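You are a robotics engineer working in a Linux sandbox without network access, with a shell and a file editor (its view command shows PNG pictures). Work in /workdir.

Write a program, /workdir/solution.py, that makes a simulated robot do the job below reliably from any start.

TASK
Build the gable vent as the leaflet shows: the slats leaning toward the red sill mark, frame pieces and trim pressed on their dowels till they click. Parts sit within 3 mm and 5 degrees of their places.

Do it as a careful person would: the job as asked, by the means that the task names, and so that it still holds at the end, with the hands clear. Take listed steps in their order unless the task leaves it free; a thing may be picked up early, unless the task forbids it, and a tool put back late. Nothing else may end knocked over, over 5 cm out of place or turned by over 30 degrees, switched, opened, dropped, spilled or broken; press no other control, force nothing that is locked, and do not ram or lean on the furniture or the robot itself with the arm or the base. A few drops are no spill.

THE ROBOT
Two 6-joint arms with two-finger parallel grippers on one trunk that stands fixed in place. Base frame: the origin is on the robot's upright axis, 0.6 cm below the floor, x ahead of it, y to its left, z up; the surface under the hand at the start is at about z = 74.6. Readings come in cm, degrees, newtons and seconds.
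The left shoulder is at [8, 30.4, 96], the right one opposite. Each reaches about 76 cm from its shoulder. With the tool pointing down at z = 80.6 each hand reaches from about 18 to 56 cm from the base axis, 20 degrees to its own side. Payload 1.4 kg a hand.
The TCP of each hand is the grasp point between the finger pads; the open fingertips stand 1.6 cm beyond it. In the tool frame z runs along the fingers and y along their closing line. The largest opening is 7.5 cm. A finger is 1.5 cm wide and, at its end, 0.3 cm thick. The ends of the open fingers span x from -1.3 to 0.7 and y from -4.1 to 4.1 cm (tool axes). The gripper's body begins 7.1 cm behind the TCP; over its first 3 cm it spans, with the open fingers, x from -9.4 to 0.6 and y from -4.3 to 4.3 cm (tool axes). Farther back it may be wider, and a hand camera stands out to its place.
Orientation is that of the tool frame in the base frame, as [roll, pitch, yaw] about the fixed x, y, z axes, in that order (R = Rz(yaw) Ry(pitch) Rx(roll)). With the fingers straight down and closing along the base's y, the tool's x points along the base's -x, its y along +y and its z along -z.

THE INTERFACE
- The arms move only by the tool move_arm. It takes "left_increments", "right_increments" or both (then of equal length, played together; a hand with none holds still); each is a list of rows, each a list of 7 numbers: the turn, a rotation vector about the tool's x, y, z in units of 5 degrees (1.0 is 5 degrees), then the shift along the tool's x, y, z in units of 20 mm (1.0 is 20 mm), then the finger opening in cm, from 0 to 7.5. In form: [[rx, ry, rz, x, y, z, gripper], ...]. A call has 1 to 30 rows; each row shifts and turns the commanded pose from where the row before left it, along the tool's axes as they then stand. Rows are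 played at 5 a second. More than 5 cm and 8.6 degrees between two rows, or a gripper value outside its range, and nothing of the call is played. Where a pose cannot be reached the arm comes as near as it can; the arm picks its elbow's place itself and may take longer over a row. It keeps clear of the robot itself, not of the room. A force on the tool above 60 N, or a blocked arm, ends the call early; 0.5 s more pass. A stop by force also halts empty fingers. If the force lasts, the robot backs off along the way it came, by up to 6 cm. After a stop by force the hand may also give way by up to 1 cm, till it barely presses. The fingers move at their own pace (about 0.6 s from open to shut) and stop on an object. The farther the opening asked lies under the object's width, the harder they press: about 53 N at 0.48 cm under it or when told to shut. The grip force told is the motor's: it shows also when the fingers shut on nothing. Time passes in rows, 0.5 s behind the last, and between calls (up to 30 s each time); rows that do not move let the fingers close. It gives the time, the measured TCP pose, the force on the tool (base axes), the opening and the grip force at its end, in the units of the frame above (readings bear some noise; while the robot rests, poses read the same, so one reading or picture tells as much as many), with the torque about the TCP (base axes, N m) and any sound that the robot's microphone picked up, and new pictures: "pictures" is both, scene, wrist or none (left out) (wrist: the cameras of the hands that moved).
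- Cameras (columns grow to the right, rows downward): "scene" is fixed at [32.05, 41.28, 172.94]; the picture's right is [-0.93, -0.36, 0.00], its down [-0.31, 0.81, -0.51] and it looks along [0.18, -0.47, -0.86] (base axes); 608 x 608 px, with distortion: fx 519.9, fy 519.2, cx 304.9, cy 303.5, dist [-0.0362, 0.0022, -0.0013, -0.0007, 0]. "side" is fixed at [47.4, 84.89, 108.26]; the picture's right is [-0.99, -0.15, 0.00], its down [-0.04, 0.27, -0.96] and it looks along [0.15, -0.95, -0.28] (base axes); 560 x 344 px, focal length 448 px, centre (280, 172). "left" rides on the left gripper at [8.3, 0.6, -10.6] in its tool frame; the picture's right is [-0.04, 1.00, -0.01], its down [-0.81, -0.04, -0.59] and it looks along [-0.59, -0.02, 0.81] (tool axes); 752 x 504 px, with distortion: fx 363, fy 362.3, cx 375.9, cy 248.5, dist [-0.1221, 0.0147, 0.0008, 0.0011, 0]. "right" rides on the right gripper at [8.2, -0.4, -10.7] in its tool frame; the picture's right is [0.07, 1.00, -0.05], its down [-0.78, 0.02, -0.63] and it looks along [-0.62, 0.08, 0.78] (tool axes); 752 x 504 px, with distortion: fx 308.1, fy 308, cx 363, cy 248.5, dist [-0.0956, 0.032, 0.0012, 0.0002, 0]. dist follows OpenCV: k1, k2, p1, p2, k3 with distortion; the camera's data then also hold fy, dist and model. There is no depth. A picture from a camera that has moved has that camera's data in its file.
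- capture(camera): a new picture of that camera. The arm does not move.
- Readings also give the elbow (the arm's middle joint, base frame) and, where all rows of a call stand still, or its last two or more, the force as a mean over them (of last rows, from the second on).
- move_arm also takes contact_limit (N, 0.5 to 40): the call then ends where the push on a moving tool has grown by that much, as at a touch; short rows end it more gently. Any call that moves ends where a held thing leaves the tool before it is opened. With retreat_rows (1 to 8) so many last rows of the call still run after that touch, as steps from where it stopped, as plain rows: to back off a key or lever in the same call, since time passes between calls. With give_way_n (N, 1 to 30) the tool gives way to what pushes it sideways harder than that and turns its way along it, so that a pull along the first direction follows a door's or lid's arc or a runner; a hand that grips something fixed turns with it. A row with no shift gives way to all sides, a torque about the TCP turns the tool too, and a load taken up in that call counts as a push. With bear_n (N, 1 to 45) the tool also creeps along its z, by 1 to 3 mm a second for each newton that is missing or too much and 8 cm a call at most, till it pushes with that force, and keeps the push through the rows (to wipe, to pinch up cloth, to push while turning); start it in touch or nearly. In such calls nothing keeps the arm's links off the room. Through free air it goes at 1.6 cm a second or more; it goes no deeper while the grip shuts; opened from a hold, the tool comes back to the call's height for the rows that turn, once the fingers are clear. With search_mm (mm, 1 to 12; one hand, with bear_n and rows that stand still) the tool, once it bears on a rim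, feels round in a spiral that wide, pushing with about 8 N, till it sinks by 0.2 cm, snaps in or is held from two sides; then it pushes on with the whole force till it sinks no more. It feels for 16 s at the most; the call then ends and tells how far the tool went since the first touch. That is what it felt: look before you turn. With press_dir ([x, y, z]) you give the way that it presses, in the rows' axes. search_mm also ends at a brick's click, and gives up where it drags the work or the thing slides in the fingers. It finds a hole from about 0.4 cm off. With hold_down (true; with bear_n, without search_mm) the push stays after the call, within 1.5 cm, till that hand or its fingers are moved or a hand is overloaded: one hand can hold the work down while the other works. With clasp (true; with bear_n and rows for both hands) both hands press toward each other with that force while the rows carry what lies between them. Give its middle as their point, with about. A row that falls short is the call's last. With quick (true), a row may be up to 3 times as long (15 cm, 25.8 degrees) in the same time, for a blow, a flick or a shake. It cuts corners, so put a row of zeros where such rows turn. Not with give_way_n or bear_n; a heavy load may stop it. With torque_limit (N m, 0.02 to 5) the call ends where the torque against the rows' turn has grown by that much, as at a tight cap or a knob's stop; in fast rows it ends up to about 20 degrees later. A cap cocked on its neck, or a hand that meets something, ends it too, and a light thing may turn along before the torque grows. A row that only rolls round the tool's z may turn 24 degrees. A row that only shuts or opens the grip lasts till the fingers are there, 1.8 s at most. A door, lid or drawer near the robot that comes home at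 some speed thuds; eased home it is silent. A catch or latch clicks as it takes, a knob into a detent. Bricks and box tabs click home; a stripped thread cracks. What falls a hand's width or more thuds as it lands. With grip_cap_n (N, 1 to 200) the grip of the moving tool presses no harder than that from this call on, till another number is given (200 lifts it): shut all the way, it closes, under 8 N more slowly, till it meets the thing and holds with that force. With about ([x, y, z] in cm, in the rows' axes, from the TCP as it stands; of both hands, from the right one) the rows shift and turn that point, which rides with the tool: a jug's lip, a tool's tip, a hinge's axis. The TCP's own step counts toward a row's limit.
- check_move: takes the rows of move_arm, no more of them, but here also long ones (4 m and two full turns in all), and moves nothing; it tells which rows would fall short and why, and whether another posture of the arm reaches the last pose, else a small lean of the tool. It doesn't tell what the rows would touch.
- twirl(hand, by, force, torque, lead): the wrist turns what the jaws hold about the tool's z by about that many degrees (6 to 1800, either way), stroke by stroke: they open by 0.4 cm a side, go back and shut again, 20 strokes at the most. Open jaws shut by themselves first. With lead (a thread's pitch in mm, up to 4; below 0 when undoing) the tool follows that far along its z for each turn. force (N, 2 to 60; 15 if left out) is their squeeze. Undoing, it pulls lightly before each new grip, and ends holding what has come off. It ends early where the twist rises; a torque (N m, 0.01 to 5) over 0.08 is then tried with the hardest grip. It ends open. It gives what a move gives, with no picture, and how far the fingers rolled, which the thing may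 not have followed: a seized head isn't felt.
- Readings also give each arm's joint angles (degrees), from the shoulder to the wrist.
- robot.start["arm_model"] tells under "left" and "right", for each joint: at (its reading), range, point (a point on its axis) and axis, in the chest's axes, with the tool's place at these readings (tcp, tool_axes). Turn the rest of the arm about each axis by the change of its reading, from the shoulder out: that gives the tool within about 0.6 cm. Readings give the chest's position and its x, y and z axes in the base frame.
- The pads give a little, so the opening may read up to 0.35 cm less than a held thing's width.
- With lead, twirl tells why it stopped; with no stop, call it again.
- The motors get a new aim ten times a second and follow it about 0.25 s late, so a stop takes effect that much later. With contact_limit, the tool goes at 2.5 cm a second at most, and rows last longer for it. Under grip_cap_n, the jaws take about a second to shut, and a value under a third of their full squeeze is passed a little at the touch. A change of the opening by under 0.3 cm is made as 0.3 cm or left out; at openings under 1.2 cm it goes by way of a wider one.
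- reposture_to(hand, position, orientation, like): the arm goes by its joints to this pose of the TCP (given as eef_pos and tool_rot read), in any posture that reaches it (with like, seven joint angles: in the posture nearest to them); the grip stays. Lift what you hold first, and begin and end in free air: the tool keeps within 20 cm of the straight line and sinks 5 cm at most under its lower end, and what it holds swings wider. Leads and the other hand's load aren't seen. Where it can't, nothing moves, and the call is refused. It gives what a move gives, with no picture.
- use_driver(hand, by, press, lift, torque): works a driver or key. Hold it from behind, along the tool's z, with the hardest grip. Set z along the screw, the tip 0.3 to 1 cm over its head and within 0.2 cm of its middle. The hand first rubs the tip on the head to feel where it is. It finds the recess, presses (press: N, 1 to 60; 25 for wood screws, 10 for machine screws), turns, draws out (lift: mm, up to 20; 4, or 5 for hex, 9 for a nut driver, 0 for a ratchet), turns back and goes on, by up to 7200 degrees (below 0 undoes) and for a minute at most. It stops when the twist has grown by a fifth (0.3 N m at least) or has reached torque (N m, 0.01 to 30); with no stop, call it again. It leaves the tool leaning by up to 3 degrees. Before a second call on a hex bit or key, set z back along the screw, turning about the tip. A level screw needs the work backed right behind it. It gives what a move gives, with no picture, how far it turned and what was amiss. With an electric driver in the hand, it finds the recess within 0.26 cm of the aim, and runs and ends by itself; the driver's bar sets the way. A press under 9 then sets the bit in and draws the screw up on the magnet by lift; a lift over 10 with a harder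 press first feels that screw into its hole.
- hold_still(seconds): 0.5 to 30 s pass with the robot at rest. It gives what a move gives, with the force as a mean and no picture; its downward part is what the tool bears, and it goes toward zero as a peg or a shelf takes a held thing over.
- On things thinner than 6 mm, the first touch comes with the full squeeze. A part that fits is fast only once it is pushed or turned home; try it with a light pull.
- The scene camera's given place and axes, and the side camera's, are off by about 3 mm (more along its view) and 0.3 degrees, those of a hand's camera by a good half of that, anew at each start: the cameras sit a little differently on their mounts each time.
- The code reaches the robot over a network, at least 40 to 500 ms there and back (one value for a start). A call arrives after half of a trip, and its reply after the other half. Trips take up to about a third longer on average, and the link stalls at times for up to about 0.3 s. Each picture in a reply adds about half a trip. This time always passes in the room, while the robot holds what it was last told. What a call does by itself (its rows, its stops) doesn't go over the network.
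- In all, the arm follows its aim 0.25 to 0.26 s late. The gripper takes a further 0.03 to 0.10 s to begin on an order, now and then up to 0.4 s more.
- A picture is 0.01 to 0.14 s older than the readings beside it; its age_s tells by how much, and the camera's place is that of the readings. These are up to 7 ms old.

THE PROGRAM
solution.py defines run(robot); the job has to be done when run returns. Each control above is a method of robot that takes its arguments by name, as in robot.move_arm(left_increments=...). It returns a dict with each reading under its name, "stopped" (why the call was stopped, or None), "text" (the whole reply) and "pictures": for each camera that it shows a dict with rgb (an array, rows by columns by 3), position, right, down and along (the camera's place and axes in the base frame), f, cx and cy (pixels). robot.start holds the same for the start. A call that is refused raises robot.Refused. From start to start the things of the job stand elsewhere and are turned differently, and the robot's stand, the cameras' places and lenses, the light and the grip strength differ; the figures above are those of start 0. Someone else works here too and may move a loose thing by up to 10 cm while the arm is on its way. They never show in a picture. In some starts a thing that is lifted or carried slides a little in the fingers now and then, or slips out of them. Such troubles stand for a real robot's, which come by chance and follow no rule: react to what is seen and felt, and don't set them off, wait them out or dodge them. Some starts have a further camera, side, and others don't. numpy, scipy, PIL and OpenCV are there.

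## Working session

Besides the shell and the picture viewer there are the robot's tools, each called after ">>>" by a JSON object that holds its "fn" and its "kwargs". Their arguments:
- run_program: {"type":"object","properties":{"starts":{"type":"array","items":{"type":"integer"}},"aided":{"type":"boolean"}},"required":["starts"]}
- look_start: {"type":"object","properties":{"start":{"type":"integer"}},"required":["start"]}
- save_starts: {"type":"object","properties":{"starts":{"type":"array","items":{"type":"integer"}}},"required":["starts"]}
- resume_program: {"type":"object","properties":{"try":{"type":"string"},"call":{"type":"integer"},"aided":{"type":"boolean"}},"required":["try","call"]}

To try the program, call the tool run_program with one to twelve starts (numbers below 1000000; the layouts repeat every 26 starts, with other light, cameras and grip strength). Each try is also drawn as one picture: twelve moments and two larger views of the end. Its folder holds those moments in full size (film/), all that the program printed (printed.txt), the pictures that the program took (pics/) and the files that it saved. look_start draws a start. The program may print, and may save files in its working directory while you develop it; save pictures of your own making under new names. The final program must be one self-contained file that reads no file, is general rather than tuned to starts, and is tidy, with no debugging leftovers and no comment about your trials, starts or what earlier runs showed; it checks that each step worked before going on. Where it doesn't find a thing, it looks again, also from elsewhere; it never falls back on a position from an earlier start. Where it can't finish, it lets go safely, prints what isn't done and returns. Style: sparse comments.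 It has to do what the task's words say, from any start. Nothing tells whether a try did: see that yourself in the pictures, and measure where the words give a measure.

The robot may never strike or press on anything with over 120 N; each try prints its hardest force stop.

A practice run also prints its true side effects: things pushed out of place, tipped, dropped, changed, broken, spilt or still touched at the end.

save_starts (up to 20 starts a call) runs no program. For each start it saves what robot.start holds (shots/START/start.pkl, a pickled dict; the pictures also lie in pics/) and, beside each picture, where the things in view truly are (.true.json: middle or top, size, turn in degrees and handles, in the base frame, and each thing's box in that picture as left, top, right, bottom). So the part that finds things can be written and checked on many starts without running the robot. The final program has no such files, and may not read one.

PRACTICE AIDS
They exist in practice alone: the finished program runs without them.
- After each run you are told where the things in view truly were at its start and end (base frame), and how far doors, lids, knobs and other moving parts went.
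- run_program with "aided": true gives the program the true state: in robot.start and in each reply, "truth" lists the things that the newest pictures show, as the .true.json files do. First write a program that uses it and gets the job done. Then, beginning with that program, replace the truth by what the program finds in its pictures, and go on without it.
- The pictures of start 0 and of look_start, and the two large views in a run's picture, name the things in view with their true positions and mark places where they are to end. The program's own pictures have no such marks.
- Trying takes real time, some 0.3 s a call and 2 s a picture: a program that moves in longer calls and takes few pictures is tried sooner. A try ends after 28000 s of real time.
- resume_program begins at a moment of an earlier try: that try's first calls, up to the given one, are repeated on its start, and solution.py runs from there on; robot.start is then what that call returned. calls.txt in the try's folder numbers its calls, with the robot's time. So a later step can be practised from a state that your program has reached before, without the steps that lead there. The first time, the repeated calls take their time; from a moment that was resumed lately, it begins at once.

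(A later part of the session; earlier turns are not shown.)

```bash
cd /workdir && cat src/f_finding.py
```

```text
# ---------------------------------------------------------------- finding what has no place yet

WORK_AREA = np.array([(15, -75), (81, 75)])
BEARINGS = 24
FLAT = ("frame", "board")
HALF_TURNS = np.array([np.eye(4), *(turn(axis, 180) for axis in "zxy")])


class Clues:
    """A picture's straight edges, and coarse maps of where an edge has a material on one side."""

    def __init__(self, view):
        self.view, self.material, self.layers, self.unexplained = view, None, None, np.ones_like(view.blocked)
        colour = view.rgb * view.gain @ OPPONENT.T
        colour = np.dstack([np.sqrt(colour[..., 0]) * 16, 128 + colour[..., 1:] * 4e4 / view.light[..., None]])
        finder = cv2.createLineSegmentDetector(cv2.LSD_REFINE_STD, 0.6)
        found = [finder.detect(layer)[0] for layer in cv2.split(np.clip(colour, 0, 255).astype(np.uint8))]
        ends = np.vstack([np.zeros((0, 2, 2)), *(f.reshape(-1, 2, 2) for f in found if f is not None)])
        self.ends = ends[(norm(ends[:, 1] - ends[:, 0]) > 22) & view.free(ends.mean(1))]
        a = np.radians(np.arange(BEARINGS) * 360 / BEARINGS)
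        self.ways, self.edges = np.c_[np.cos(a), np.sin(a)].astype(np.float32), []
        gx, gy = (cv2.resize(np.float32(g), None, fx=0.5, fy=0.5, interpolation=cv2.INTER_AREA) for g in view.slopes)
        xx, xy, yy = ((u * v).sum(-1) for u, v in ((gx, gx), (gx, gy), (gy, gy)))
        for c, s in self.ways[:BEARINGS // 2]:
            across = abs(c * c * xx + 2 * c * s * xy + s * s * yy)
            clear = np.maximum(np.sqrt(across) - 2.5 * np.sqrt(abs(xx + yy - across)) - 1.2 * view.grain, 0)
            self.edges.append(np.uint8(255 * clear / (clear + 0.01 * view.light[::2, ::2])))

    def map(self, material):
        if material != self.material:
            like, layers = np.float32(likeness(material, np.float32(self.view.rgb * self.view.gain))), []
            for way, edges in zip(self.ways, 2 * self.edges):
                inner, outer = (cv2.warpAffine(like, np.c_[2 * np.eye(2), 0.5 + step * way], edges.shape[::-1],
                                               flags=cv2.WARP_INVERSE_MAP | cv2.INTER_LINEAR) for step in (2.5, -4))
                # Lines that are printed on the leaflet have white on both sides.
                layer = cv2.dilate(np.uint8(edges * inner * (1 - 0.7 * outer * (material == "white"))), np.ones((3, 3)))
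                layers.append(cv2.blur(layer, (3, 3)))
            self.material, self.layers = material, np.array(layers)
        return self.layers

    def explain(self, things):
        self.unexplained[:] = 1
        for thing in things:
            for uv in self.view.project(outline(self.view, thing, [t for t in things if t is not thing], 2)[0]):
                cv2.circle(self.unexplained, np.rint(uv).astype(int).tolist(), 3, 0, -1)

    def support(self, material, uv, inward):
        u, v = np.moveaxis(np.clip(uv, 0, self.view.size - 1).astype(int), -1, 0)
        bearing = np.rint(heading(inward) * BEARINGS / 360).astype(int) % BEARINGS
        return self.map(material)[bearing, v // 2, u // 2] * self.unexplained[v, u] / 255

    def rays(self, material):
        """Rays to both ends of the edges that no known thing explains; seen from above, the material is on their right."""
        view, ends = self.view, np.vstack([self.ends, self.ends[:, ::-1]])
        run = ends[:, 1] - ends[:, 0]
        spots = ends[:, :1] + np.linspace(0.1, 0.9, 9)[:, None] * run[:, None]
        like = view.likeness(material, spots + 2.5 * unit(run[:, None, ::-1] * (-1, 1))).mean(1)
        return view.rays(ends[(like > 0.5) & (lookup(self.unexplained, spots).mean(1) > 0.4)])


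def at_height(view, rays, height):
    return view.eye + rays * ((height - view.eye[2]) / np.minimum(rays[..., 2], -0.05))[..., None]


def along_edges(ends, length, step):
    """Poses with y along each edge, at every place where a longer edge of this length could have its middle."""
    run, middle = ends[:, 1] - ends[:, 0], ends.mean(1)
    inside = ((middle[:, :2] > WORK_AREA[0]) & (middle[:, :2] < WORK_AREA[1])).all(1)
    shifts = np.arange(-30, 31) * step
    i, k = np.nonzero((inside & (norm(run) > length / 4))[:, None] & (abs(shifts) < (length - norm(run)[:, None]) / 2 + step))
    poses, y = shift(middle[i] + unit(run[i]) * shifts[k, None]), unit(run[i])
    x = unit(np.cross(y, Z))
    poses[:, :3, :3] = np.stack([x, y, np.cross(x, y)], -1)
    return poses


class Finder:
    def __init__(self, world, views):
        self.world, self.views, self.clues = world, views, [Clues(view) for view in views]

    def level_guesses(self, material, half, heights, attitudes):
        poses = []
        for clues in self.clues:
            rays = clues.rays(material)
            for attitude, height in itertools.product(attitudes, heights):
                w, l, h = abs(attitude[:3, :3] @ half)
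                edges = along_edges(at_height(clues.view, rays, self.world.table + height + 2 * h), 2 * l, 0.6)
                poses.append(edges @ shift((w, 0, -h)) @ attitude)
        return np.concatenate(poses)

    def slanted_guesses(self, material, half):
        heights = self.world.table + grid(*[np.arange(0, 12, 0.4)] * 2)
        lines, merits = [], []

        def merit_of(ends):
            run, merit, seen = ends[:, :, 1] - ends[:, :, 0], 0, 0.5
            for other in (c for c in self.clues if c is not clues):
                uv = other.view.project(ends[:, :, :1] + np.linspace(0.1, 0.9, 5)[:, None] * run[:, :, None])
                side, free = (uv[:, :, -1:] - uv[:, :, :1])[..., ::-1] * (-1, 1), other.view.free(uv)
                merit = merit + np.maximum(*((other.support(material, uv, k * side) * free).mean(-1) for k in (-1, 1)))
                seen = seen + free.mean(-1)
            return merit / seen * np.sqrt(norm(run)) * (norm(run) < 2 * half[1] + 0.5) * (abs(unit(run)[..., 2]) < 0.75)

        for clues in self.clues:
            ends = at_height(clues.view, clues.rays(material)[:, None], heights)
            merit = in_batches(merit_of, ends, 20)
            best = np.argsort(-merit, 1)[:, :3]
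            lines += list(np.take_along_axis(ends, best[..., None, None], 1).reshape(-1, 2, 3))
            merits += list(np.take_along_axis(merit, best, 1).ravel())
        edges = along_edges(np.reshape(lines, (-1, 2, 3))[np.argsort(merits)[-150:]], 2 * half[1], 0.8)
        rolls = turn("y", np.arange(0, 360, 15))[:, None] @ shift(half * [(1, 0, -1), (-1, 0, -1)])
        poses = (edges[:, None] @ rolls.reshape(-1, 4, 4)).reshape(-1, 4, 4)
        return poses[poses[:, 2, 3] - abs(poses[:, 2, :3]) @ half > self.world.table - 0.5][-80000:]

    def rank(self, material, half, poses, things):
        """Orders poses of a box by how well the pictures bear it out."""
        def colour_match(some):
            core, like, seen = apply(some, grid((-0.6, 0.6), (-0.85, -0.3, 0.3, 0.85), [0]) * half), 0, 0.3
            for view in self.views:
                uv = view.project(core)
                like, seen = like + (view.likeness(material, uv) * view.free(uv)).mean(1), seen + view.free(uv).mean(1)
            for thing in things:
                like = like * (box_distance(apply(inv(thing.pose), core), thing.shape.boxes[:1]).min(1) > -0.1)
            return like / seen

        def edge_match(some):
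            met, total = 0, 60
            for clues, k, (s, t) in itertools.product(self.clues, range(3), grid((-1, 1), (-1, 1))):
                view, (along, u, v) = clues.view, np.roll(np.eye(3), -k, 0) * [[1], [s], [t]]
                count = int(half[k] / 1.2) + 1
                spots = (u + v + (np.arange(count)[:, None] * 2 + 1 - count) / count * along) * half
                uv = view.project(apply(some, np.vstack([spots, (u + v - along) * half, (u + v + along) * half, 0 * Z])))
                run = uv[:, -2] - uv[:, -3]
                inward = run[:, ::-1] * (-1, 1)
                inward *= np.sign((inward * (uv[:, -1] - uv[:, 0])).sum(1, keepdims=True))
                eye = apply(inv(some), view.eye[None])[:, 0] - spots[0]
                weight = (np.maximum(eye @ u, eye @ v) > 0) * np.minimum(norm(run), 300) ** 0.7 / count
                weight = view.free(uv[:, :-3]) * weight[:, None]
                met = met + (weight * clues.support(material, uv[:, :-3], inward[:, None])).sum(1)
                total = total + weight.sum(1)
            return met / total

        like = in_batches(colour_match, poses, 5000)
        index = np.argsort(-like)[:min((like > 0.2).sum(), 40000)]
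        return poses[index[np.argsort(-in_batches(edge_match, poses[index], 5000) * np.sqrt(like[index]))]]

    def guesses(self, kind, slanted):
        """Distinct likely poses, the best first."""
        world, shape = self.world, self.world.shapes[kind]
        material, half, top, things = shape.material, shape.half, 0, [b.at(b.pose) for b in world.known()]
        for clues in self.clues:
            clues.explain(things)
        if kind == "frame":
            material, half, top = "screen", np.array([*WINDOW, 0.01]) * world.size, shape.half[2]
        if kind in FLAT:
            poses = self.level_guesses(material, half, [2 * top], turn("z", (0, 90)))
        elif slanted:
            poses = self.slanted_guesses(material, half)
        else:
            poses = self.level_guesses(material, half, (0, 2 * BOARD[2] * world.size), turn("y", (0, 90)))
        poses = self.rank(material, half, poses, things) @ shift(-top * Z)
        for distance in [0.9] * 3 + [6] * 7:
            if len(poses):
                yield poses[0]
                off = abs(apply(inv(poses[0]) @ poses, CORNERS * half)) - half
                poses = poses[abs(off).max((1, 2)) > distance]

    def judge(self, thing, looseness, **options):
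        """Fits a guess; gives the evidence for it, its grade from 0 to 1, and the thing."""
        world, others = self.world, [b.at(b.pose) for b in self.world.known()]
        size_error = 0.6 * norm(world.belief.root(world.rows[:1])[0])
        errors = (0.05, 0.05, 1.5, 0.4, 0.4, 0.03, size_error) if thing.kind in FLAT else (2, 2, 1.5, 0.3, 0.3, 0.25)
        fit = Fit(self.views, [thing], others, looseness * np.diag(errors), **options)
        thing, grade = Thing(thing.kind, thing.shape.scaled(1 + fit.growth), fit.pose), fit.quality
        for material, points, enough in thing.shape.patches:
            points = apply(thing.pose, points * thing.shape.half)
            like = np.concatenate([v.likeness(material, v.project(points))[v.sees(points, others)] for v in self.views])
            grade *= min((like.sum() + enough) / (len(like) + 1.5) / enough, 1)
        inner = apply(thing.pose, np.vstack([thing.shape.hull * (k, 0.95, k) for k in (1, 0.3)]))
        overlap = -world.clearance(inner[None], 0, others)[0, 1:].min(initial=inner[:, 2].min() - world.table)
        grade *= ramp(overlap, 0.75, 0.25)
        return (grade - 0.3) * fit.count, grade, thing

    def best_way_round(self, kinds, thing):
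        options, upright = [], 0.3 if self.world.edge is None else 0.08  # parts are laid out upright, but fall any way
        for kind in kinds:
            shape = thing.shape if kind == thing.kind else self.world.shapes[kind]
            for pose in thing.pose @ (HALF_TURNS[:2] if kind in FLAT else HALF_TURNS[::len(shape.flips)]):
                evidence, grade, turned = self.judge(Thing(kind, shape, pose), 0.6, draws=400, spacing=4)
                options.append((evidence + upright * abs(evidence) * pose[2, 2], grade, turned))
        return max(options, key=lambda o: o[0])[1:]

    def find(self, kinds, least, slanted=False):
        """Gives places to the missing bodies of these kinds, which share one outline; tells whether it found any."""
        world, found = self.world, False
        while missing := [b for b in world.bodies if b.kind in kinds and b.local is None]:
            poses = [p for odd in {False, slanted} for p in self.guesses(kinds[0], odd)]
            if world.edge is not None and world.frame.local is not None:
                poses += [world.seat_pose(seat) for seat in leaflet() if seat.kind in kinds]
            options = [self.judge(missing[0].at(pose), 1, draws=600, spacing=9) for pose in poses]
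            options = sorted(options, key=lambda o: -o[1] * np.sqrt(max(o[0], 1)))[:2]
            options = [self.best_way_round({b.kind for b in missing}, thing) for _, _, thing in options]
            grade, thing = max(options, key=lambda o: o[0], default=(0, None))
            if grade < least:
                break
            body, found = next(b for b in missing if b.kind == thing.kind), True
            world.correct((world.size * (thing.shape.half[1] / body.shape.half[1] - 1), 0))
            body.put(max(thing.pose @ body.shape.flips, key=lambda T: T[2, 2]), 1, 0.7 if len(self.views) == 1 else 0.15)
            body.grade = grade
            body.right_way_up = max(body.pose[2, 2], 0)
            if body.kind in FLAT:
                world.lay_flat(body)
        return found

    def table_edge(self):
        """The table's near edge: its inward normal and its distance from the robot."""
        angle, distance = grid(np.radians(np.arange(-25, 25, 0.3)), np.arange(12, 42, 0.3)).T
        lines = np.c_[np.cos(angle), np.sin(angle), distance]
        inland = np.min([lines @ (*b.middle[:2], -1) for b in self.world.known(*self.world.parts)], 0)
        lines = lines[inland >= min(10, inland.max())]
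        normals = lines[:, None] * (1, 1, 0)
        points = normals * lines[:, None, 2:] + np.cross(Z, normals) * np.arange(-60, 61, 4)[:, None] + self.world.table * Z
        met, total = 0, 15
        for clues in self.clues:
            uv = clues.view.project(points)
            free = clues.view.free(uv)
            met = met + (clues.support("any", uv, np.gradient(uv, axis=1)[..., ::-1] * (-1, 1)) * free).sum(1)
            total = total + free.sum(1)
        return lines[np.argmax(met / total)]
```

```bash
cd /workdir && cat src/j_job.py
```

```text
# ---------------------------------------------------------------- the job

# One corner goes in first and is laid against its wall, then the other end comes down: depth, tilt, shift along the part.
THREADING = np.array([(0.1, 4, -0.25), (0.4, 4, -0.25), (0.4, 4, -0.25), (0.4, 4, 0), (0.4, 4, 0.2), (0.4, 3, 0.22),
                      (0.45, 2, 0.22), (0.5, 1, 0.22), (0.55, 0, 0.18)])


class Fitting:
    """A part's way into its seat: at the height `walls` it gets between its neighbours, at `pins` onto its dowels."""

    def __init__(self, world, seat, part, flip):
        self.world, self.seat, self.part, self.flip = world, seat, part, flip
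        lean = np.radians(LEAN)
        walls = {"slat": JAMB[2] / np.cos(lean) + SLAT[2] + SLAT[0] * np.tan(lean), "rail": 2 * JAMB[2],
                 "short trim": 2 * LONG_TRIM[2]}
        self.walls, self.pins = world.size * walls.get(part.kind, 0), world.size * DOWEL_HEIGHT * (part.kind != "slat")
        self.top, self.feet = max(self.walls, self.pins), np.array([(0, -0.8, -1), (0, 0.8, -1)]) * part.shape.half
        self.up = self.pose(0)[:3, 2]

    def pose(self, height, tilt=0.0, along=0.0):
        """A tilt raises the end at -y if it is positive, the other one if not. A slat ducks under its slots' upper lips."""
        corner = np.array([0, np.sign(tilt), -1]) * self.part.shape.half
        across = 0 if self.pins else np.interp(self.walls - height, (0.3, 0.55, 0.9, 1.8), (-0.04, -0.15, -0.15, 0))
        return self.world.seat_pose(self.seat) @ twist(np.array([-tilt, 0, 0, across, along, height]), corner) @ self.flip

    def tool(self, *place):
        return self.pose(*place) @ inv(self.part.local)

    @property
    def ends(self):
        return apply(self.part.local, self.feet)

    def offsets(self):
        return apply(inv(self.pose(0)) @ self.part.pose, self.feet) - self.feet

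    def heights(self):
        return self.offsets() @ self.pose(0)[2, :3] / self.up[2]

    def entered(self):
        return (abs(self.offsets()) < (0.45, 0.45, 0.85 * self.pins or 3)).all()


class Job(Surveyor):
    def __init__(self, robot):
        super().__init__(robot)
        self.seats = leaflet()

    def build(self):
        for seat in self.seats:
            self.persist(seat)
        self.park()

    def persist(self, seat):
        mishap, self.clicked = None, False
        for attempt in range(12):
            try:
                for arm in self.arms.values():
                    if arm.held and attempt % 2 == 0:
                        self.set_down(arm)
                if mishap or self.world.edge is None:
                    self.survey(mishap and mishap.place)
                    self.bring_frame()
                return self.fill(seat)
            except Mishap as error:
                print(mishap := error)
        raise mishap

    def fill(self, seat):
        fitting, seen = self.occupant(seat), 0
        for arm in self.arms.values() if fitting else ():
            if arm.held:
                self.set_down(arm)
            seen = self.oversee(arm, fitting.part, fitting.part.pose, seen)
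        if not seat.part:
            holder = next((arm for arm in self.arms.values() if arm.held), None)
            self.secure(fitting or self.mount(self.get_ready(holder or self.fetch(seat), seat), seat))
        self.check(seat.part, 0.5)

    def occupant(self, seat):
        for part in self.world.known():
            if part.kind == seat.kind and not isinstance(part.parent, Arm):
                for fitting in (Fitting(self.world, seat, part, flip) for flip in part.shape.flips[:2]):
                    if fitting.entered():
                        return fitting
        return None

    def close_on(self, part, grasp):
        """Takes hold of a part that lies free or is held out by the other hand."""
        world, arm, giver = self.world, grasp.arm, part.parent if isinstance(part.parent, Arm) else None

        def tool(back):
            return part.pose @ grasp.tool @ shift(-back * Z)

        if not giver:
            self.park(world.other(arm))
        arm.opening, planned, skew = grasp.opening, part.middle, apart(grasp.tool, grasp.squared)[1]
        self.travel(arm, arm.solve(tool(grasp.depth + 3.5)))
        part.doubt(0.4, 0.08)
        views = self.confirm(part, arm.side, giver.side if giver else "scene")
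        loose = () if self.surveyed else world.known(part, *world.boards, *world.stack(world.frame))
        neighbours = [body for body in loose if norm(body.middle - planned) < 20]
        if not giver and (norm(part.middle - planned) > 1 or any(gone([b], views) for b in neighbours)):
            raise Mishap(f"things have moved near the {part.kind}", planned)
        try:
            self.glide(arm, tool(grasp.depth + 0.7))
            self.settle(arm, tool(grasp.depth + 0.7), 0.13, loose=arm.pose[:3, 2], tries=3)
            self.glide(arm, tool(0), 0.7)
            if self.settle(arm, tool(0), 0.15, tries=2) > 0.6:
                raise Mishap(f"the fingers didn't get round the {part.kind}", planned)
            pose = part.pose
            self.grip(arm, 0)
            if not -0.5 < arm.width - grasp.width < 0.35 + skew / 20:
                raise Mishap(f"missed the {part.kind}", planned)
        except Mishap:
            self.planner.failed_grasps.append(tool(0))
            self.grip(arm, grasp.opening)
            self.withdraw(arm, -arm.pose[:3, 2], grasp.depth + 3.5)
            raise
        offset = (inv(arm.pose) @ pose @ grasp.tool)[:3, 3] * (1, 0, 1)
        part.put(arm.pose @ shift(offset) @ inv(grasp.squared), np.array((0.7, 2, 0.7)) + skew / 4,
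                 np.array((0.15, 0.1, 0.15)) + skew / 60, arm, arm.pose)
        arm.held, arm.clasp, self.surveyed = part, min(arm.width, grasp.width), False
        if giver:
            self.let_go(giver, 2.5)
            self.withdraw(giver, -giver.pose[:3, 2], 6)

    def let_go(self, arm, wider):
        arm.held = None
        self.grip(arm, arm.width + wider)

    def withdraw(self, arm, direction, distance):
        """Moves straight out, then bends toward the shoulder as far as the reach demands."""
        home = unit((shoulder(arm.side) - arm.pose[:3, 3]) * (1, 1, 0))
        share = np.linspace(0, 1, int(distance / 1.2) + 3)[1:, None]
        paths = [arm.solve(shift(part * distance * (share * direction + share ** 2 * bend * home)) @ arm.pose)
                 for part in (1, 0.6, 0.3) for bend in (0, 0.2, 0.5, 1)]
        self.follow(arm, next((p for p in paths if slack(p).min() > min(0, slack(arm.q) - 1)), paths[-1]))

    def set_down(self, arm):
        part, tool = arm.held, self.planner.resting_place(arm)
        self.travel(arm, arm.solve(shift(8 * Z) @ tool))
        self.glide(arm, shift(-0.4 * Z) @ tool, 0.7)
        part.forget()
        self.let_go(arm, 1.5)
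        self.withdraw(arm, unit(Z - arm.pose[:3, 2]), 8)

    def bring_frame(self):
        """Slides the frame to where the hands reach the seats that are left."""
        world, frame, seats = self.world, self.world.frame, [seat for seat in self.seats if not seat.part]
        for _ in range(0 if any(arm.held for arm in self.arms.values()) else 6):
            way = self.planner.frame_way(seats, 0.5 if len(world.stack(frame)) == 1 else 4)
            grasp, way = self.planner.frame_grasp(way) if len(way) > 1 else (None, way)
            if not grasp:
                return
            arm, tight = grasp.arm, self.planner.side_room(way[1:]).min() < 0
            self.close_on(frame, grasp)
            goal = shift((world.table + frame.shape.half[2] - way[-1, 2, 3]) * Z) @ way[-1]
            stops = [frame.pose, *way[1:]]
            try:
                self.follow(arm, arm.solve(np.vstack([line(a, b, 1.2, 4) for a, b in zip(stops, stops[1:])]) @ inv(frame.local)))
            finally:
                frame.put(goal, (0.02, 0.02, 3), (0.7, 0.7, 0.02))
                self.let_go(arm, grasp.opening - arm.width)
                self.withdraw(arm, unit(Z - arm.pose[:3, 2]), 9)
                if tight:
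                    self.mistrust(frame.middle)
            self.confirm(frame, arm.side, "scene")
            if tight:
                self.survey()

    def fetch(self, seat):
        parts = [part for part in self.world.known() if part.kind == seat.kind and not part.fixed]
        parts = [part for part in parts if self.world.over_frame(part)] or parts
        options = [(grasp, part) for part in parts if (grasp := self.planner.first_grasp(part, seat)) and grasp.cost < NO]
        if not options:
            if parts and self.surveyed:
                self.draw(parts[0])
            raise Mishap(f"no grasp on a {seat.kind}", parts[0].middle if parts else None)
        grasp, part = min(options, key=lambda o: o[0].cost)
        self.close_on(part, grasp)
        self.lift(grasp.arm, grasp)
        return grasp.arm

    def poise(self, part, place, newtons, stroke=0 * Z):
        """Brings the shut fingers over a place of a part; gives the arm, its pose in touch, and the place in tool axes."""
        cost, arm, tool = self.planner.pressing(apply(part.pose, place), newtons, stroke)
        if cost >= NO:
            raise Mishap(f"no way to press the {part.kind}", part.middle)
        grip = inv(part.pose) @ tool
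        self.park(self.world.other(arm))
        arm.opening = 0
        self.travel(arm, arm.solve(shift(3 * Z) @ tool))
        self.confirm(part, arm.side)
        return arm, part.pose @ grip, apply(inv(grip), place)

    def touch(self, arm, tool):
        self.glide(arm, shift(0.7 * Z) @ tool)
        self.settle(arm, shift(0.3 * Z) @ tool, 0.12, loose=Z, tries=3)

    def draw(self, part):
        place, stroke = self.planner.stroking(part)
        if place is not None:
            arm, tool, point = self.poise(part, place, 4, stroke)
            self.touch(arm, tool)
            rows = np.arange(16)
            forces = np.outer(np.interp(rows, (0, 2, 13, 15), (0, 4, 4, 0)), 0.3 * unit(stroke) - Z)
            self.push(arm, shift(np.outer(ramp(rows, 3, 12), stroke)) @ tool, forces, point)
            self.withdraw(arm, Z, 7)

    def lift(self, arm, grasp):
        """Takes the held part up, or puts it back if something else comes along."""
        part, start, inside = arm.held, arm.pose, self.world.over_frame(arm.held)
        for rise in (7,) if arm.width < grasp.width + 0.25 else (1.8, 6):
            self.withdraw(arm, Z, rise)
            if arm.width > grasp.width + 0.35 or (arm.tool(arm.goal) - arm.pose)[2, 3] > 3 or inside and self.frame_came(arm):
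                self.put_back(arm, start, grasp.opening - arm.width)
                self.planner.failed_grasps.append(start)
                raise Mishap(f"the {part.kind} doesn't come free", part.middle)

    def frame_came(self, arm):
        views = self.look(arm.side, "scene")
        return gone(self.world.stack(self.world.frame), views) and not self.trace_frame(views)

    def put_back(self, arm, tool, wider):
        self.glide(arm, tool, 0.5)
        arm.held.put(tool @ arm.held.local, 3, 0.5)
        self.let_go(arm, wider)
        self.withdraw(arm, -arm.pose[:3, 2], 7)

    def get_ready(self, arm, seat):
        """Passes the part from hand to hand till one holds it so that it can be seated."""
        part = arm.held
        for limit in (14, 20, 30, NO):
            part.doubt((0.5, 3, 0.5), (0.25, 0.05, 0.25), arm.pose)
            self.confirm(part, arm.side, "scene")
            cost = self.planner.seating(arm, seat)[0]
            if cost < limit:
                return arm
            _, pose, grasp = self.planner.handover(arm, part, seat, inv(part.local)[None], arm.width, np.zeros(1))
            if (grasp.cost >= NO or limit == NO) and cost < NO + 12:
                return arm
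            if grasp.cost >= NO or limit == NO:
                raise Mishap(f"no way to hand the {part.kind} over", part.middle)
            self.travel(arm, arm.solve(pose @ inv(part.local)))
            part.doubt((0.5, 3, 0.5), (0.2, 0.05, 0.2), arm.pose)
            self.confirm(part, arm.side, "scene")
            if norm(apply(part.pose, part.shape.hull) - apply(pose, part.shape.hull)).max() < 2:
                self.close_on(part, grasp)
                self.park(arm)
                arm = grasp.arm

    def mount(self, arm, seat):
        """Sets the held part onto its dowels or into its slots, and lets go."""
        world, part = self.world, arm.held
        _, flip, release = self.planner.seating(arm, seat)
        fitting, self.clicked = Fitting(world, seat, part, flip), False
        self.park(world.other(arm))
        self.travel(arm, arm.solve(fitting.tool(fitting.top + 2.5)))
        try:
            self.insert(arm, fitting, release + 0.2)
        except Mishap:
            if not self.clicked:
                self.back_out(arm, fitting)
                raise
        part.put(fitting.pose(0.2 if fitting.pins else 0), (1, 0.3, 0.1), (0.03, 0.05, 0.3 + release), world.frame)
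        self.let_go(arm, 0.8)
        self.withdraw(arm, fitting.up, 7)
        return fitting

    def back_out(self, arm, fitting):
        """Lifts the part out, rocking it so that the frame doesn't come along."""
        start, inside = arm.pose, arm.held and fitting.heights().min() < fitting.top - 0.2
        heights = np.arange(0.3, min(fitting.top, 4), 0.3)
        tools = shift(np.outer(heights, fitting.up)) @ start @ turn("y", 4 * np.sin(3 * heights))
        if inside and slack(arm.solve(tools)).min() > 0:
            self.push(arm, tools, np.zeros((len(tools), 3)), Z)
        self.withdraw(arm, fitting.up, 6)
        if inside and fitting.pins and self.frame_came(arm):
            self.put_back(arm, start, 0.8)

    def oversee(self, helper, part, pose, seen=0, postures=()):
        """Brings the free hand's camera to where it sees a side of a part that will be at this pose."""
        spots = grid((-1, 1), (-1, -0.5, 0.5, 1), (-1, 1))
        sides = unit(spots * (1, 0.2, 0) @ pose[:3, :3].T + 0.55 * Z)
        shown = sides[:, 2] > 0.2
        return self.watch(helper, apply(pose, spots[shown] * part.shape.half), sides[shown], 8, seen, postures)

    def check(self, part, doubt):
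        """Looks with both hands at a part and at the frame, either of which may have been shifted."""
        frame = self.world.frame
        if isinstance(part.parent, Arm):
            part.doubt(doubt * np.array((0.3, 4, 0.3)), doubt * np.array((0.35, 0.02, 0.35)), part.parent.pose)
        frame.doubt((0, 0, 0.5 * doubt), (0.2 * doubt, 0.2 * doubt, 0))
        if gone(self.world.stack(frame), self.confirm(part, *self.arms)):
            raise Mishap("the frame has moved", frame.middle)

    def insert(self, arm, fitting, last):
        postures, seen = [arm.solve(fitting.tool(height)) for height in (fitting.top, -1)], 0
        threading = THREADING * ((1.6, 1.3, 1.2) if fitting.part.kind == "rail" else 1)
        first = max((1, -1), key=lambda end: slack(arm.solve(fitting.tool(fitting.top + 1, 4 * end))))
        for attempt in range(10):
            if attempt % 5 == 0:
                seen = self.oversee(self.world.other(arm), fitting.part, fitting.pose(fitting.top), seen, postures)
                self.check(fitting.part, 1.3)
            height = fitting.heights().max()
            if self.clicked or height < last + (min(0.4 + attempt / 20, 0.56) if fitting.pins else 0.9):
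                return
            if self.planner.seating(arm, fitting.seat)[0] > NO + 12:
                break
            outside, end = 0 < fitting.walls < height + (0.25 if fitting.pins else 1.2), first * (1, -1, -1, 1)[attempt % 4]
            if outside or fitting.pins:
                height, lean = (fitting.walls, threading[0, 1:] * end) if outside else (fitting.pins, ())
                if attempt == 0 or outside:
                    self.glide(arm, fitting.tool(height + 0.8, *lean), 0.6)
                    self.settle(arm, fitting.tool(height + 0.45, *lean), 0.12, fitting.ends, fitting.up, 3)
                    self.check(fitting.part, 0.25)
                stray = shift(RANDOM.normal(0, 0.012 * attempt, 3) * (1, 1, 0))
                self.settle(arm, stray @ fitting.tool(height + 0.2, *lean), 0.07 + 0.03 * outside, fitting.ends, fitting.up, 10)
            if outside:
                self.push(arm, [fitting.tool(height - depth, tilt * end, along * end) for depth, tilt, along in threading],
                          0 * threading, Z)
                height -= threading[-1, 0]
            if fitting.pins:
                goal = fitting.pins + 0.6 if height > fitting.pins + 1 else last
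                self.slide(arm, fitting, height, goal, (3.5 if goal == last else 1.5) + attempt / 2)
            else:
                self.feed(arm, fitting, height, last, attempt)
            self.check(fitting.part, 1)
        raise Mishap(f"the {fitting.seat.name} doesn't go in", self.world.frame.middle)

    def slide(self, arm, fitting, start, end, newtons):
        """Pushes a part in along its way, and eases off where it has got to."""
        share = np.linspace(0, 1, 7 + int(start - end))[1:]
        self.push(arm, [fitting.tool(start + (end - start) * s ** 1.3) for s in share],
                  -np.outer(newtons * share ** 2.5, fitting.up), fitting.ends.mean(0))
        height = np.clip(fitting.heights().mean() + 0.1, end, fitting.top)
        self.push(arm, [fitting.tool(height)] * 2, -np.outer((newtons / 2, 0.3), fitting.up), fitting.ends.mean(0))

    def feed(self, arm, fitting, start, end, attempt):
        """Wriggles a slat down its slots in short strokes, as one that catches would drag the frame along."""
        share, wriggle = np.linspace(0, 1, 7)[1:], np.array((1, 1, -0.5, -0.5, 0.5, 0)) * (0.5 + attempt / 6)
        upper_side = unit(Z - fitting.up[2] * fitting.up)
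        for length in (1.4, 1.8, 2.4):
            goal = max(start - length, end)
            self.push(arm, [fitting.tool(start + (goal - start) * s) for s in share],
                      np.outer(wriggle, upper_side) - np.outer(share * (0.5 + attempt / 3), fitting.up), fitting.ends.mean(0))
            start = np.clip(fitting.heights().mean(), end, fitting.top)
            if goal == end or start > goal + 0.7:
                break
        dragged = abs(fitting.offsets()[:, 0].mean())
        self.world.frame.doubt((0, 0, dragged), (0.7 * dragged, 0.7 * dragged, 0))
        self.push(arm, [fitting.tool(start)] * 2, np.zeros((2, 3)), Z)

    def secure(self, fitting):
        """Presses a part home: till it clicks or, a slat, till it is seen to be down."""
        part, frame = fitting.part, self.world.frame
        (centre, half), holes = part.shape.boxes[0], part.shape.holes
        span = holes[0] if fitting.pins else 0.6 * half * Y
        presses = [(0, 52), (1, 36), (-1, 36), (0, 60)]
        while not self.clicked:
            self.check(part, 0.5)
            if not presses or not fitting.pins and fitting.heights().max() < 0.25:
                break
            share, most = presses.pop(0)
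            place = span * (1, share, 0) + (centre + half) * Z
            self.press(fitting, place, range(12, most + 1, 8) if fitting.pins else (3, most / 6))
            part.doubt((1, 0.2, 0), (0, 0, 0.2))
        if not fitting.pins:
            if fitting.heights().max() > 0.5:
                raise Mishap(f"{fitting.seat.name} isn't down", part.middle)
            part.put(fitting.pose(0), (0.3, 2, 0.3), 0.08, frame)
        elif self.clicked:
            part.put(fitting.pose(0), 0.15, 0.03, frame)
        else:
            if "trim" in part.kind:  # its two faces look much alike, and it only clicks with the beads up
                part.put(part.pose @ turn("y", 180), 1, 0.1)
            raise Mishap(f"the {fitting.seat.name} didn't click", part.middle)
        part.fixed, fitting.seat.part = True, part

    def press(self, fitting, place, forces):
        """Bears on a place of a part with the shut fingers, harder and harder."""
        part, newtons = fitting.part, 0
        arm, tool, point = self.poise(part, place, forces[-1] * 0.7)
        if not fitting.entered():
            raise Mishap(f"the {fitting.seat.name} has left its place", part.middle)
        try:
            self.touch(arm, tool)
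            for force in forces:
                self.push(arm, [tool] * 3, -np.outer(np.linspace(newtons, force, 3), Z), point)
                newtons = force
                if self.clicked:
                    break
            self.push(arm, [tool] * 7, -np.outer(np.linspace(newtons, 0, 7), Z), point)
        except Mishap as mishap:
            print(mishap)
        self.withdraw(arm, Z, 7)
        if not self.clicked:
            self.oversee(self.world.other(arm), part, part.pose)

    def give_up(self):
        for step, arm in itertools.product((self.set_down, self.park), self.arms.values()):
            try:
                if arm.held or step == self.park:
                    step(arm)
            except Exception as error:
                print(error)


def run(robot):
    job = Job(robot)
    try:
        job.build()
    except Exception as error:
        print("Stopping:", error)
        job.give_up()
    missing = [seat.name for seat in job.seats if not seat.part]
    print("Not done: " + ", ".join(missing) if missing else "The vent is built.")
```

```bash
cd /workdir && cat src/h_motion.py dev.py hook.py sv.py; grep -n "def " src/g_plan.py
```

```text
# ---------------------------------------------------------------- moving and looking


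class Mishap(Exception):
    """A step didn't go as planned; `place` is where to look."""

    def __init__(self, what, place=None):
        super().__init__(what)
        self.place = place


class Halt(Mishap):
    """The robot ended a move early."""


class Rig:
    def __init__(self, robot):
        self.robot, self.world = robot, World(robot.start)
        self.planner, self.arms = Planner(self.world), self.world.arms
        self.reply, self.clicked = robot.start, False

    def take(self, reply):
        self.reply = reply
        self.clicked |= any(sound in str(reply.get("heard")) for sound in ("snap", "click"))
        for side, arm in self.arms.items():
            arm.q, arm.width = inverse(side, read_pose(reply, side)), reply[side + "_width"]
            arm.visit(arm.q)

    def play(self, arm, aims, rest=1, **options):
        """Sends the arm's aim through these postures, one row each unless a step is too long for that."""
        aims = [arm.aim, *(np.clip(aim, JOINT_LOW, JOINT_HIGH) for aim in aims)]
        aims = np.vstack([arm.aim, *(joint_steps(arm.side, a, b, 4.8, 8.4) for a, b in zip(aims, aims[1:])),
                          *[aims[-1]] * rest])
        poses = forward(arm.side, aims)
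        steps = between(np.eye(4), inv(poses[:-1]) @ poses[1:]) / (5, 5, 5, 2, 2, 2)
        rows = np.c_[steps.round(7), np.full(len(steps), arm.opening)].tolist()
        for k in range(0, len(rows), 30):
            self.take(self.robot.move_arm(**{arm.side + "_increments": rows[k:k + 30]}, **options))
            arm.aim = aims[:k + 31][-1]
            trouble = self.reply["stopped"] or next((v for k, v in self.reply.items() if "out of reach" in k), None)
            if trouble:
                arm.aim, arm.goal, arm.droop = arm.q, arm.q, np.zeros(6)
            for hand in self.arms.values():
                if hand.held and hand.width < hand.clasp / 2:
                    part, hand.held = hand.held, None
                    part.forget()
                    raise Mishap(f"the {part.kind} slipped out of the fingers", hand.pose[:3, 3])
            if trouble:
                raise Halt(f"the {arm.side} arm was stopped: {trouble}", arm.pose[:3, 3])

    def follow(self, arm, path):
        """Moves through free air, and learns from where the joints come to rest."""
        arm.unsettle(False)
        self.play(arm, arm.lead(np.array(path), arm.q))
        arm.droop = np.clip(arm.droop + 0.6 * np.clip(path[-1] - arm.q, -2, 2), -2.5, 2.5)

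    def push(self, arm, tools, forces, point):
        """Goes through poses while exerting these forces at a point, which is given in tool axes."""
        path = arm.solve(np.array(tools))
        gives = [arm.give(q, force, apply(forward(arm.side, q), point)) for q, force in zip(path + arm.errors[0], forces)]
        arm.unsettle(True)
        self.play(arm, arm.lead(path, arm.goal) + gives)

    def travel(self, arm, goal):
        width = arm.width if arm.held else max(arm.width, arm.opening)
        stops, safe = self.planner.route(arm, goal, width)
        other = self.world.other(arm)
        if not safe and not other.held and abs(other.q - other.rest).max() > 5:
            self.go_through(other, self.planner.route(other, other.rest, other.width)[0])
            stops, safe = self.planner.route(arm, goal, width)
        if not safe:
            raise Mishap(f"no free way for the {arm.side} arm")
        self.go_through(arm, stops)

    def go_through(self, arm, stops):
        path = []
        for a, b in zip([arm.q, *stops], stops):
            if abs(b - a).max() > 0.3 or b is stops[-1]:
                near = b + (a - b) * min(0.5, 2.5 / (abs(b - a).max() + 1e-9))
                path += [*joint_steps(arm.side, a, near, 3.2, 7), (near + b) / 2, b]
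        self.follow(arm, path)
        aim = arm.q + arm.lag + arm.weight(arm.q)
        if abs(aim - arm.aim).max() > 2.2:  # the robot has changed its commanded pose, as it does after falling short
            arm.aim, arm.goal, arm.droop = aim, arm.q, np.zeros(6)
            self.follow(arm, path[-1:])

    def glide(self, arm, tool, cm=1.0):
        path = arm.solve(line(arm.pose, tool, cm, 4))
        if slack(path).min() < min(-1, slack(arm.q) - 1):
            raise Mishap(f"out of the {arm.side} arm's reach")
        self.follow(arm, path)

    def settle(self, arm, tool, tolerance, points=((0, 0, TIP),), loose=np.zeros(3), tries=6):
        """Corrects till the points, in tool axes, are where they should be; along `loose` it matters less."""
        droop = arm.droop
        for k in range(tries + 1):
            off = apply(arm.pose, points) - apply(tool, points)
            error = norm(off - 0.6 * np.outer(off @ loose, loose)).max()
            blocked = k >= min(3, tries) and norm(off).max() > 0.45
            if blocked or k == tries > 3 and error > 2 * tolerance:
                arm.droop = droop
            if blocked or error < tolerance or k == tries:
                return error
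            self.glide(arm, tool)

    def grip(self, arm, opening):
        arm.opening = float(np.clip(opening, 0, WIDEST))
        self.play(arm, [], 2)

    def look(self, *cameras, focus=None):
        self.take(self.robot.hold_still(seconds=0.5))
        views = [self.world.view(name, self.robot.capture(camera=name)["pictures"][name]) for name in cameras]
        self.world.study(views, focus)
        return views

    def park(self, *arms):
        for arm in arms or self.arms.values():
            if arm.held:
                self.travel(arm, arm.solve(shift(8 * Z) @ self.planner.resting_place(arm)))
            elif abs(arm.q - arm.rest).max() > 5:
                self.travel(arm, arm.rest)

    def watch(self, arm, points, normals, headroom, seen=0, postures=()):
        q, better = self.planner.viewpoint(arm, points, normals, headroom, seen, postures)
        stops, safe = ([], False) if q is None else self.planner.route(arm, q, WIDEST)
        if not safe:
            return seen
        arm.opening = WIDEST
        with contextlib.suppress(Halt):
            self.go_through(arm, stops)
        return better


import pickle,time,os
np.set_printoptions(precision=2,suppress=True,linewidth=200)
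REC=open('rec.pkl','wb');LOG=open('log.txt','w');DEPTH_=[0];CALLS=[0];T0=time.time()
import builtins
def log(*a): builtins.print(f'{CALLS[0]:3d}'+' '*DEPTH_[0],*a,file=LOG,flush=True)
def brief(a):
    if isinstance(a,Arm): return a.side[0].upper()
    if isinstance(a,Body): return f'{a.kind}@{np.round(a.middle).astype(int) if a.local is not None else None}'
    if isinstance(a,Seat): return '>'+a.name
    if isinstance(a,Grasp): return f'G({a.arm.side[0]} c{a.cost:.1f} {a.x.round(1)})'
    if isinstance(a,(float,np.floating)): return f'{a:.2f}'
    if isinstance(a,(bool,np.bool_,str)): return str(a)
    if isinstance(a,tuple): return ' '.join(map(brief,a))
    return ''
def trace(cls,*names):
    for n in names:
        if not hasattr(cls,n): continue
        def w(self,*a,_f=getattr(cls,n),_n=n,**k):
            if cls is not Planner: log(_n,brief(a))
            DEPTH_[0]+=1;t=time.process_time()
            try: r=_f(self,*a,**k)
            except Mishap as e:
                if not hasattr(e,'told'): log('MISHAP',e);e.told=1
                raise
            finally: DEPTH_[0]-=1
            if cls is Planner: log(_n,brief(a),'->',brief(r),f'{time.process_time()-t:.1f}s')
            return r
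        setattr(cls,n,w)
_gi=Grasp.__init__
def gi(self,arm,handle,x,cost): _gi(self,arm,handle,x,cost);self.x=x
Grasp.__init__=gi
def overlay(v,things):
    im=v.rgb[...,::-1].copy();cv2.drawContours(im,cv2.findContours(v.blocked,1,1)[0],-1,(120,0,0),1)
    for t in things:
        col={'left jamb':(255,0,0),'right jamb':(0,0,255),'rail':(255,0,255),'slat':(0,255,0),'frame':(255,255,0),'board':(0,255,255)}.get(t.kind,(255,100,0))
        for p in v.project(outline(v,t,[o for o in things if o is not t],6)[0]): cv2.circle(im,tuple(np.rint(p*16).astype(int).tolist()),9,col,-1,cv2.LINE_AA,4)
    return im
_st=World.study;os.makedirs('ov',exist_ok=True)
def st(self,views,focus=None):
    l0=focus and focus.local;_st(self,views,focus)
    for v in views:
        n=v.arm.side[0] if v.arm else 's'
        log('see',n,' '.join(f'{b.kind[:2].upper() if b is focus else b.kind[:2]}{q*100:.0f}/{c:.0f}' for b,(q,c) in ((b,(agreement(m),m[0,1])) for b,m in v.met.items()) if c>100 or q<.45 and c>30 or b is focus or b.kind=='frame'),between(np.eye(4),inv(l0)@focus.local) if focus and v is views[-1] else '')
        cv2.imwrite(f'ov/{CALLS[0]:03d}{n}.jpg',overlay(v,[b.at(b.pose) for b in self.known()]))
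World.study=st
class Spy:
    def __init__(s,robot): s.r=robot;s.start=robot.start;s.Refused=robot.Refused;s.truth=robot.start.get('truth');s.keys=set(robot.start)|{'left_mean force','right_mean force'}
    def __getattr__(s,n):
        if n[0]=='_': raise AttributeError(n)
        def f(**k):
            r=getattr(s.r,n)(**k);CALLS[0]+=1
            pickle.dump((CALLS[0],n,k,{a:b for a,b in r.items() if a!='pictures'}),REC);REC.flush()
            if n=='capture': s.truth=r.get('truth')
            for key in r:
                if key not in s.keys and key not in('taken','stops so far') and 'allow a turn' not in key or key=='stopped' and r[key]: log('!!',key,':',str(r[key])[:200])
            return r
        return f
trace(Planner,'frame_grasp')
trace(Job,*[n for n in vars(Job) if n[0]!='_' and n not in('withdraw','slide','feed','poise','touch','let_go','check','occupant','persist','build','secure','insert','oversee')])
trace(Surveyor,'survey','take_stock')
def report(w):
    import sys;sys.path.insert(0,'/workdir');import dv,tr
    T,sz=dv.from_truth(tr.truth(int(os.getcwd().split('start')[-1])%26));o='';ft=[x for x in T if x.kind=='frame'][0];off=w.frame.middle-ft.middle
    for b in w.bodies:
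        if b.local is None: o+=f' [{b.kind} NONE]';continue
        x=min((x for x in T if x.kind==b.kind),key=lambda x:norm(x.middle-b.middle),default=b)
        d=norm(x.middle+off-b.middle);a=min(apart(b.pose@f,x.pose)[1] for f in b.shape.flips)
        o+=f' {b.kind[:2]}{b.grade*100:.0f}'+(f'({d:.1f},{a:.0f}/{getattr(x,"tilt",0):.0f})' if d>.7 or abs(a-getattr(x,"tilt",0))>4 else '')
    return f'sz{w.size-sz:+.3f} off{off} edge{w.edge}'+o
def true_of(job,kind,near):
    N={'screened back frame':'frame','cedar slat':'slat','frame rail':'rail'}
    T=[t for t in job.robot.truth or [] if N.get(t['name'],t['name'])==kind]
    t=min(T,key=lambda t:norm(np.array(t['centre'])-near),default=None)
    return t and (t['centre'],t['yaw'],t['tilt'])
def checkpoint(job,name):
    r,job.robot=job.robot,None;pickle.dump(job,open(f'ck_{CALLS[0]}.pkl','wb'));job.robot=r;log('CHECKPOINT',name)
class _P(pickle.Pickler):
    def persistent_id(s,o):
        if isinstance(o,type) and globals().get(o.__name__) is o and o.__module__==Job.__module__: return o.__name__
class _U(pickle.Unpickler):
    def persistent_load(s,n): return globals()[n]
def checkpoint(job,name,*extra):
    r,job.robot=job.robot,None;_P(open(f'ck_{CALLS[0]}.pkl','wb')).dump((job,*extra));job.robot=r;log('CHECKPOINT',name)
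def restore(robot,f):
    job,*extra=_U(open(f,'rb')).load();job.robot=Spy(robot);return (job,*extra)
_se=Rig.settle
def se(self,*a,**k):
    c=CALLS[0];e=_se(self,*a,**k);log(f'settle {e:.2f}/{a[2]} in {CALLS[0]-c}');return e
Rig.settle=se
_he=Fitting.heights
def he(self):
    import sys;log('offs' if sys._getframe(1).f_code.co_name=='insert' else 'felt',*self.offsets());return _he(self)
Fitting.heights=he
def guarded(f):
    def g(robot):
        try: f(robot)
        except Exception:
            import traceback;log('CRASH',traceback.format_exc()[-700:])
    return g
_fi=Job.persist
def fi(self,*a):
    if self.world.edge is not None: checkpoint(self,a[0].name)
    _fi(self,*a)
    if a: log('truth',true_of(self,a[0].kind,a[0].part.middle),true_of(self,'frame',0))
Job.persist=fi
_bf=Job.bring_frame
def bf(self):
    if not hasattr(self,'rep'): self.rep=1;log(report(self.world));checkpoint(self,'surveyed')
    _bf(self);f=self.world.frame;log('FRAME',f'{f.middle[0]:.0f},{f.middle[1]:.0f},{heading(f.pose[:2,0]):.0f}')
Job.bring_frame=bf
_sg=Planner.seating
def sg(self,*a):
    import sys;r=_sg(self,*a)
    if sys._getframe(1).f_code.co_name=='get_ready' or r[0]>NO: log(f'seating {r[0]:.1f} rel {r[2]}')
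    return r
Planner.seating=sg
_tr=World.trace
def tr_(self,v,b,*a):
    l=b.local;r=_tr(self,v,b,*a);log('TRACE',r,between(np.eye(4),inv(l)@b.local));return r
World.trace=tr_
_fd=Finder.find
def fd(self,*a):
    k=self.world.known();r=_fd(self,*a)
    if self.world.edge is not None:
        for b in self.world.known(*k): log('found',brief(b),f'{b.grade:.2f}',b.pose[2,:3])
    return r
Finder.find=fd
def print(*a):
    if not isinstance(a[0],Mishap): log('PRINT',*a)
_run=run
@guarded
def run(robot):
    _run(Spy(robot));import resource;log(f'END {time.time()-T0:.0f}s {time.process_time():.0f}cpu MB',resource.getrusage(0).ru_maxrss//1024)
_gt=Rig.go_through
def gt(self,arm,stops):
    _f=self.follow;n=[0]
    def f(a,p):
        _f(a,p);n[0]+=1;d=a.q+a.lag+a.weight(a.q)-a.aim
        if abs(d).max()>1.6: log('adrift',n[0],d,a.q.round())
    self.follow=f
    try: _gt(self,arm,stops)
    finally: del self.follow
Rig.go_through=gt
import zlib,io
os.makedirs('st',exist_ok=True);_IN=[0]
def dumper(cls,n):
    f=getattr(cls,n)
    def w(self,*a,**k):
        if not _IN[0]:
            for arm in self.arms.values(): arm.lens.rgb=arm.lens.light=arm.lens.slopes=None
            r,p,self.robot,self.reply=self.robot,self.reply,None,None;b=io.BytesIO();_P(b).dump((self,n,a));self.robot,self.reply=r,p
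            open(f'st/{CALLS[0]:04d}.z','wb').write(zlib.compress(b.getvalue(),1))
        _IN[0]+=1
        try: return f(self,*a,**k)
        finally: _IN[0]-=1
    setattr(cls,n,w)
dumper(Job,'check');dumper(Surveyor,'confirm')
# sv.py dirs... : replays first surveys with the current lib
import os;os.environ['OMP_NUM_THREADS']=os.environ['OPENBLAS_NUM_THREADS']='1'
from rp import *
import multiprocessing as mp
cv2.setNumThreads(1)
def one(d):
    job=lib.Job(Replay(d));w=job.world;fl=[]
    job.watch=lambda arm,p,n,h,seen=0,*a:seen;job.park=lambda *a:None
    sr=w.set_right;w.set_right=lambda v,b:sr(v,b) and fl.append(b)
    ts=job.take_stock
    def once(v): ts(v);raise StopIteration
    job.take_stock=once
    try: job.survey()
    except StopIteration: pass
    except Exception as e: return d+' '+repr(e)
    T,sz=from_truth(tr.truth(int(d.split('start')[-1])%26));o='';ft=[x for x in T if x.kind=='frame'][0];off=w.frame.middle-ft.middle
    for b in w.bodies:
        if b.local is None: o+=f' [{b.kind} NONE]';continue
        x=min((x for x in T if x.kind==b.kind),key=lambda x:norm(x.middle-b.middle),default=b)
        dd=norm(x.middle+off-b.middle);a=min(apart(b.pose@f,x.pose)[1] for f in b.shape.flips);t=getattr(x,'tilt',0)
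        o+=f' {b.kind[:2]}{b.grade*100:.0f}'
        if t>45: o+=f'<{"F" if b in fl else ""}{b.right_way_up:.2f},{(x.middle+off-b.middle)@b.pose[:3,2]:+.1f}>'
        elif dd>.7 or abs(a-t)>4 or b in fl or len(b.shape.dowels)==2 and b.right_way_up<1: o+=f'({dd:.1f},{a:.0f}/{t:.0f},{b.right_way_up:.1f})'
    return d[5:]+o
if __name__=='__main__':
    with mp.Pool(2) as p:
        for r in p.imap(one,sys.argv[1:]): print(r,flush=True)
19:def search(cheap, dear, low, high, count=3000, share=250, rounds=3, first=None, fixed=0):
37:def shortage(value, least, weight):
42:def strain(q):
46:def crowding(gaps, weight=0.3):
50:def grazing(tools):
56:def rough_hand(tools, width):
60:def rough_arm(arm, q, width):
64:def ball_gap(a, b):
72:    def __init__(self, pose, half, weight=1.0):
76:    def facing(cls, part, direction):
80:    def bounds(self, skew):
86:    def tools(self, x, skew=1):
91:    def opening(self, x):
95:    def closing_way(self, x):
100:    def insecurity(self, x):
110:def mostly_straight(x):
115:def varied(x, costs, count):
123:    def __init__(self, arm, handle, x, cost):
130:    def __init__(self, world):
133:    def picks(self, arm, part, handle, more_cheap=lambda x: 0, more_dear=lambda x: 0, skew=1):
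138:        def cheap(x):
144:        def dear(x):
157:    def seatings(self, arm, part, seat, grips):
169:    def room_at_seat(self, part, seat, grips, flips):
177:    def seating(self, arm, seat):
184:    def seating_cost(self, arm, part, seat, handle):
185:        def cheap(x):
188:        def dear(x):
193:    def first_grasp(self, part, seat):
208:    def handover(self, giver, part, seat, grips, width, grip_costs):
227:        def unpack(y):
232:        def cheap(y):
239:        def dear(y):
251:    def pressing(self, point, newtons, stroke=0 * Z):
256:        def unpack(x):
263:            def cheap(x):
269:            def dear(x):
276:    def stroking(self, part):
291:    def resting_place(self, arm):
296:        def unpack(x):
301:        def cheap(x):
305:        def dear(x):
311:    def side_room(self, poses):
317:        def room(some):
322:    def spot_cost(self, poses, seats):
342:    def frame_way(self, seats, margin):
346:        def unpack(cells):
379:    def frame_grasp(self, way):
387:            def reached(poses, grips):
390:            def undone(good):
403:    def path_gaps(self, arm, q, width):
416:    def route(self, arm, goal, width):
422:        def danger(stops):
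442:    def viewpoint(self, arm, points, normals, headroom, seen, postures):
450:        def unpack(x):
455:        def sharpness(cameras, hidden=False):
465:        def blindness(gain):
468:        def cheap(x):
477:        def dear(x):
491:def joint_steps(side, a, b, cm, degrees):
```

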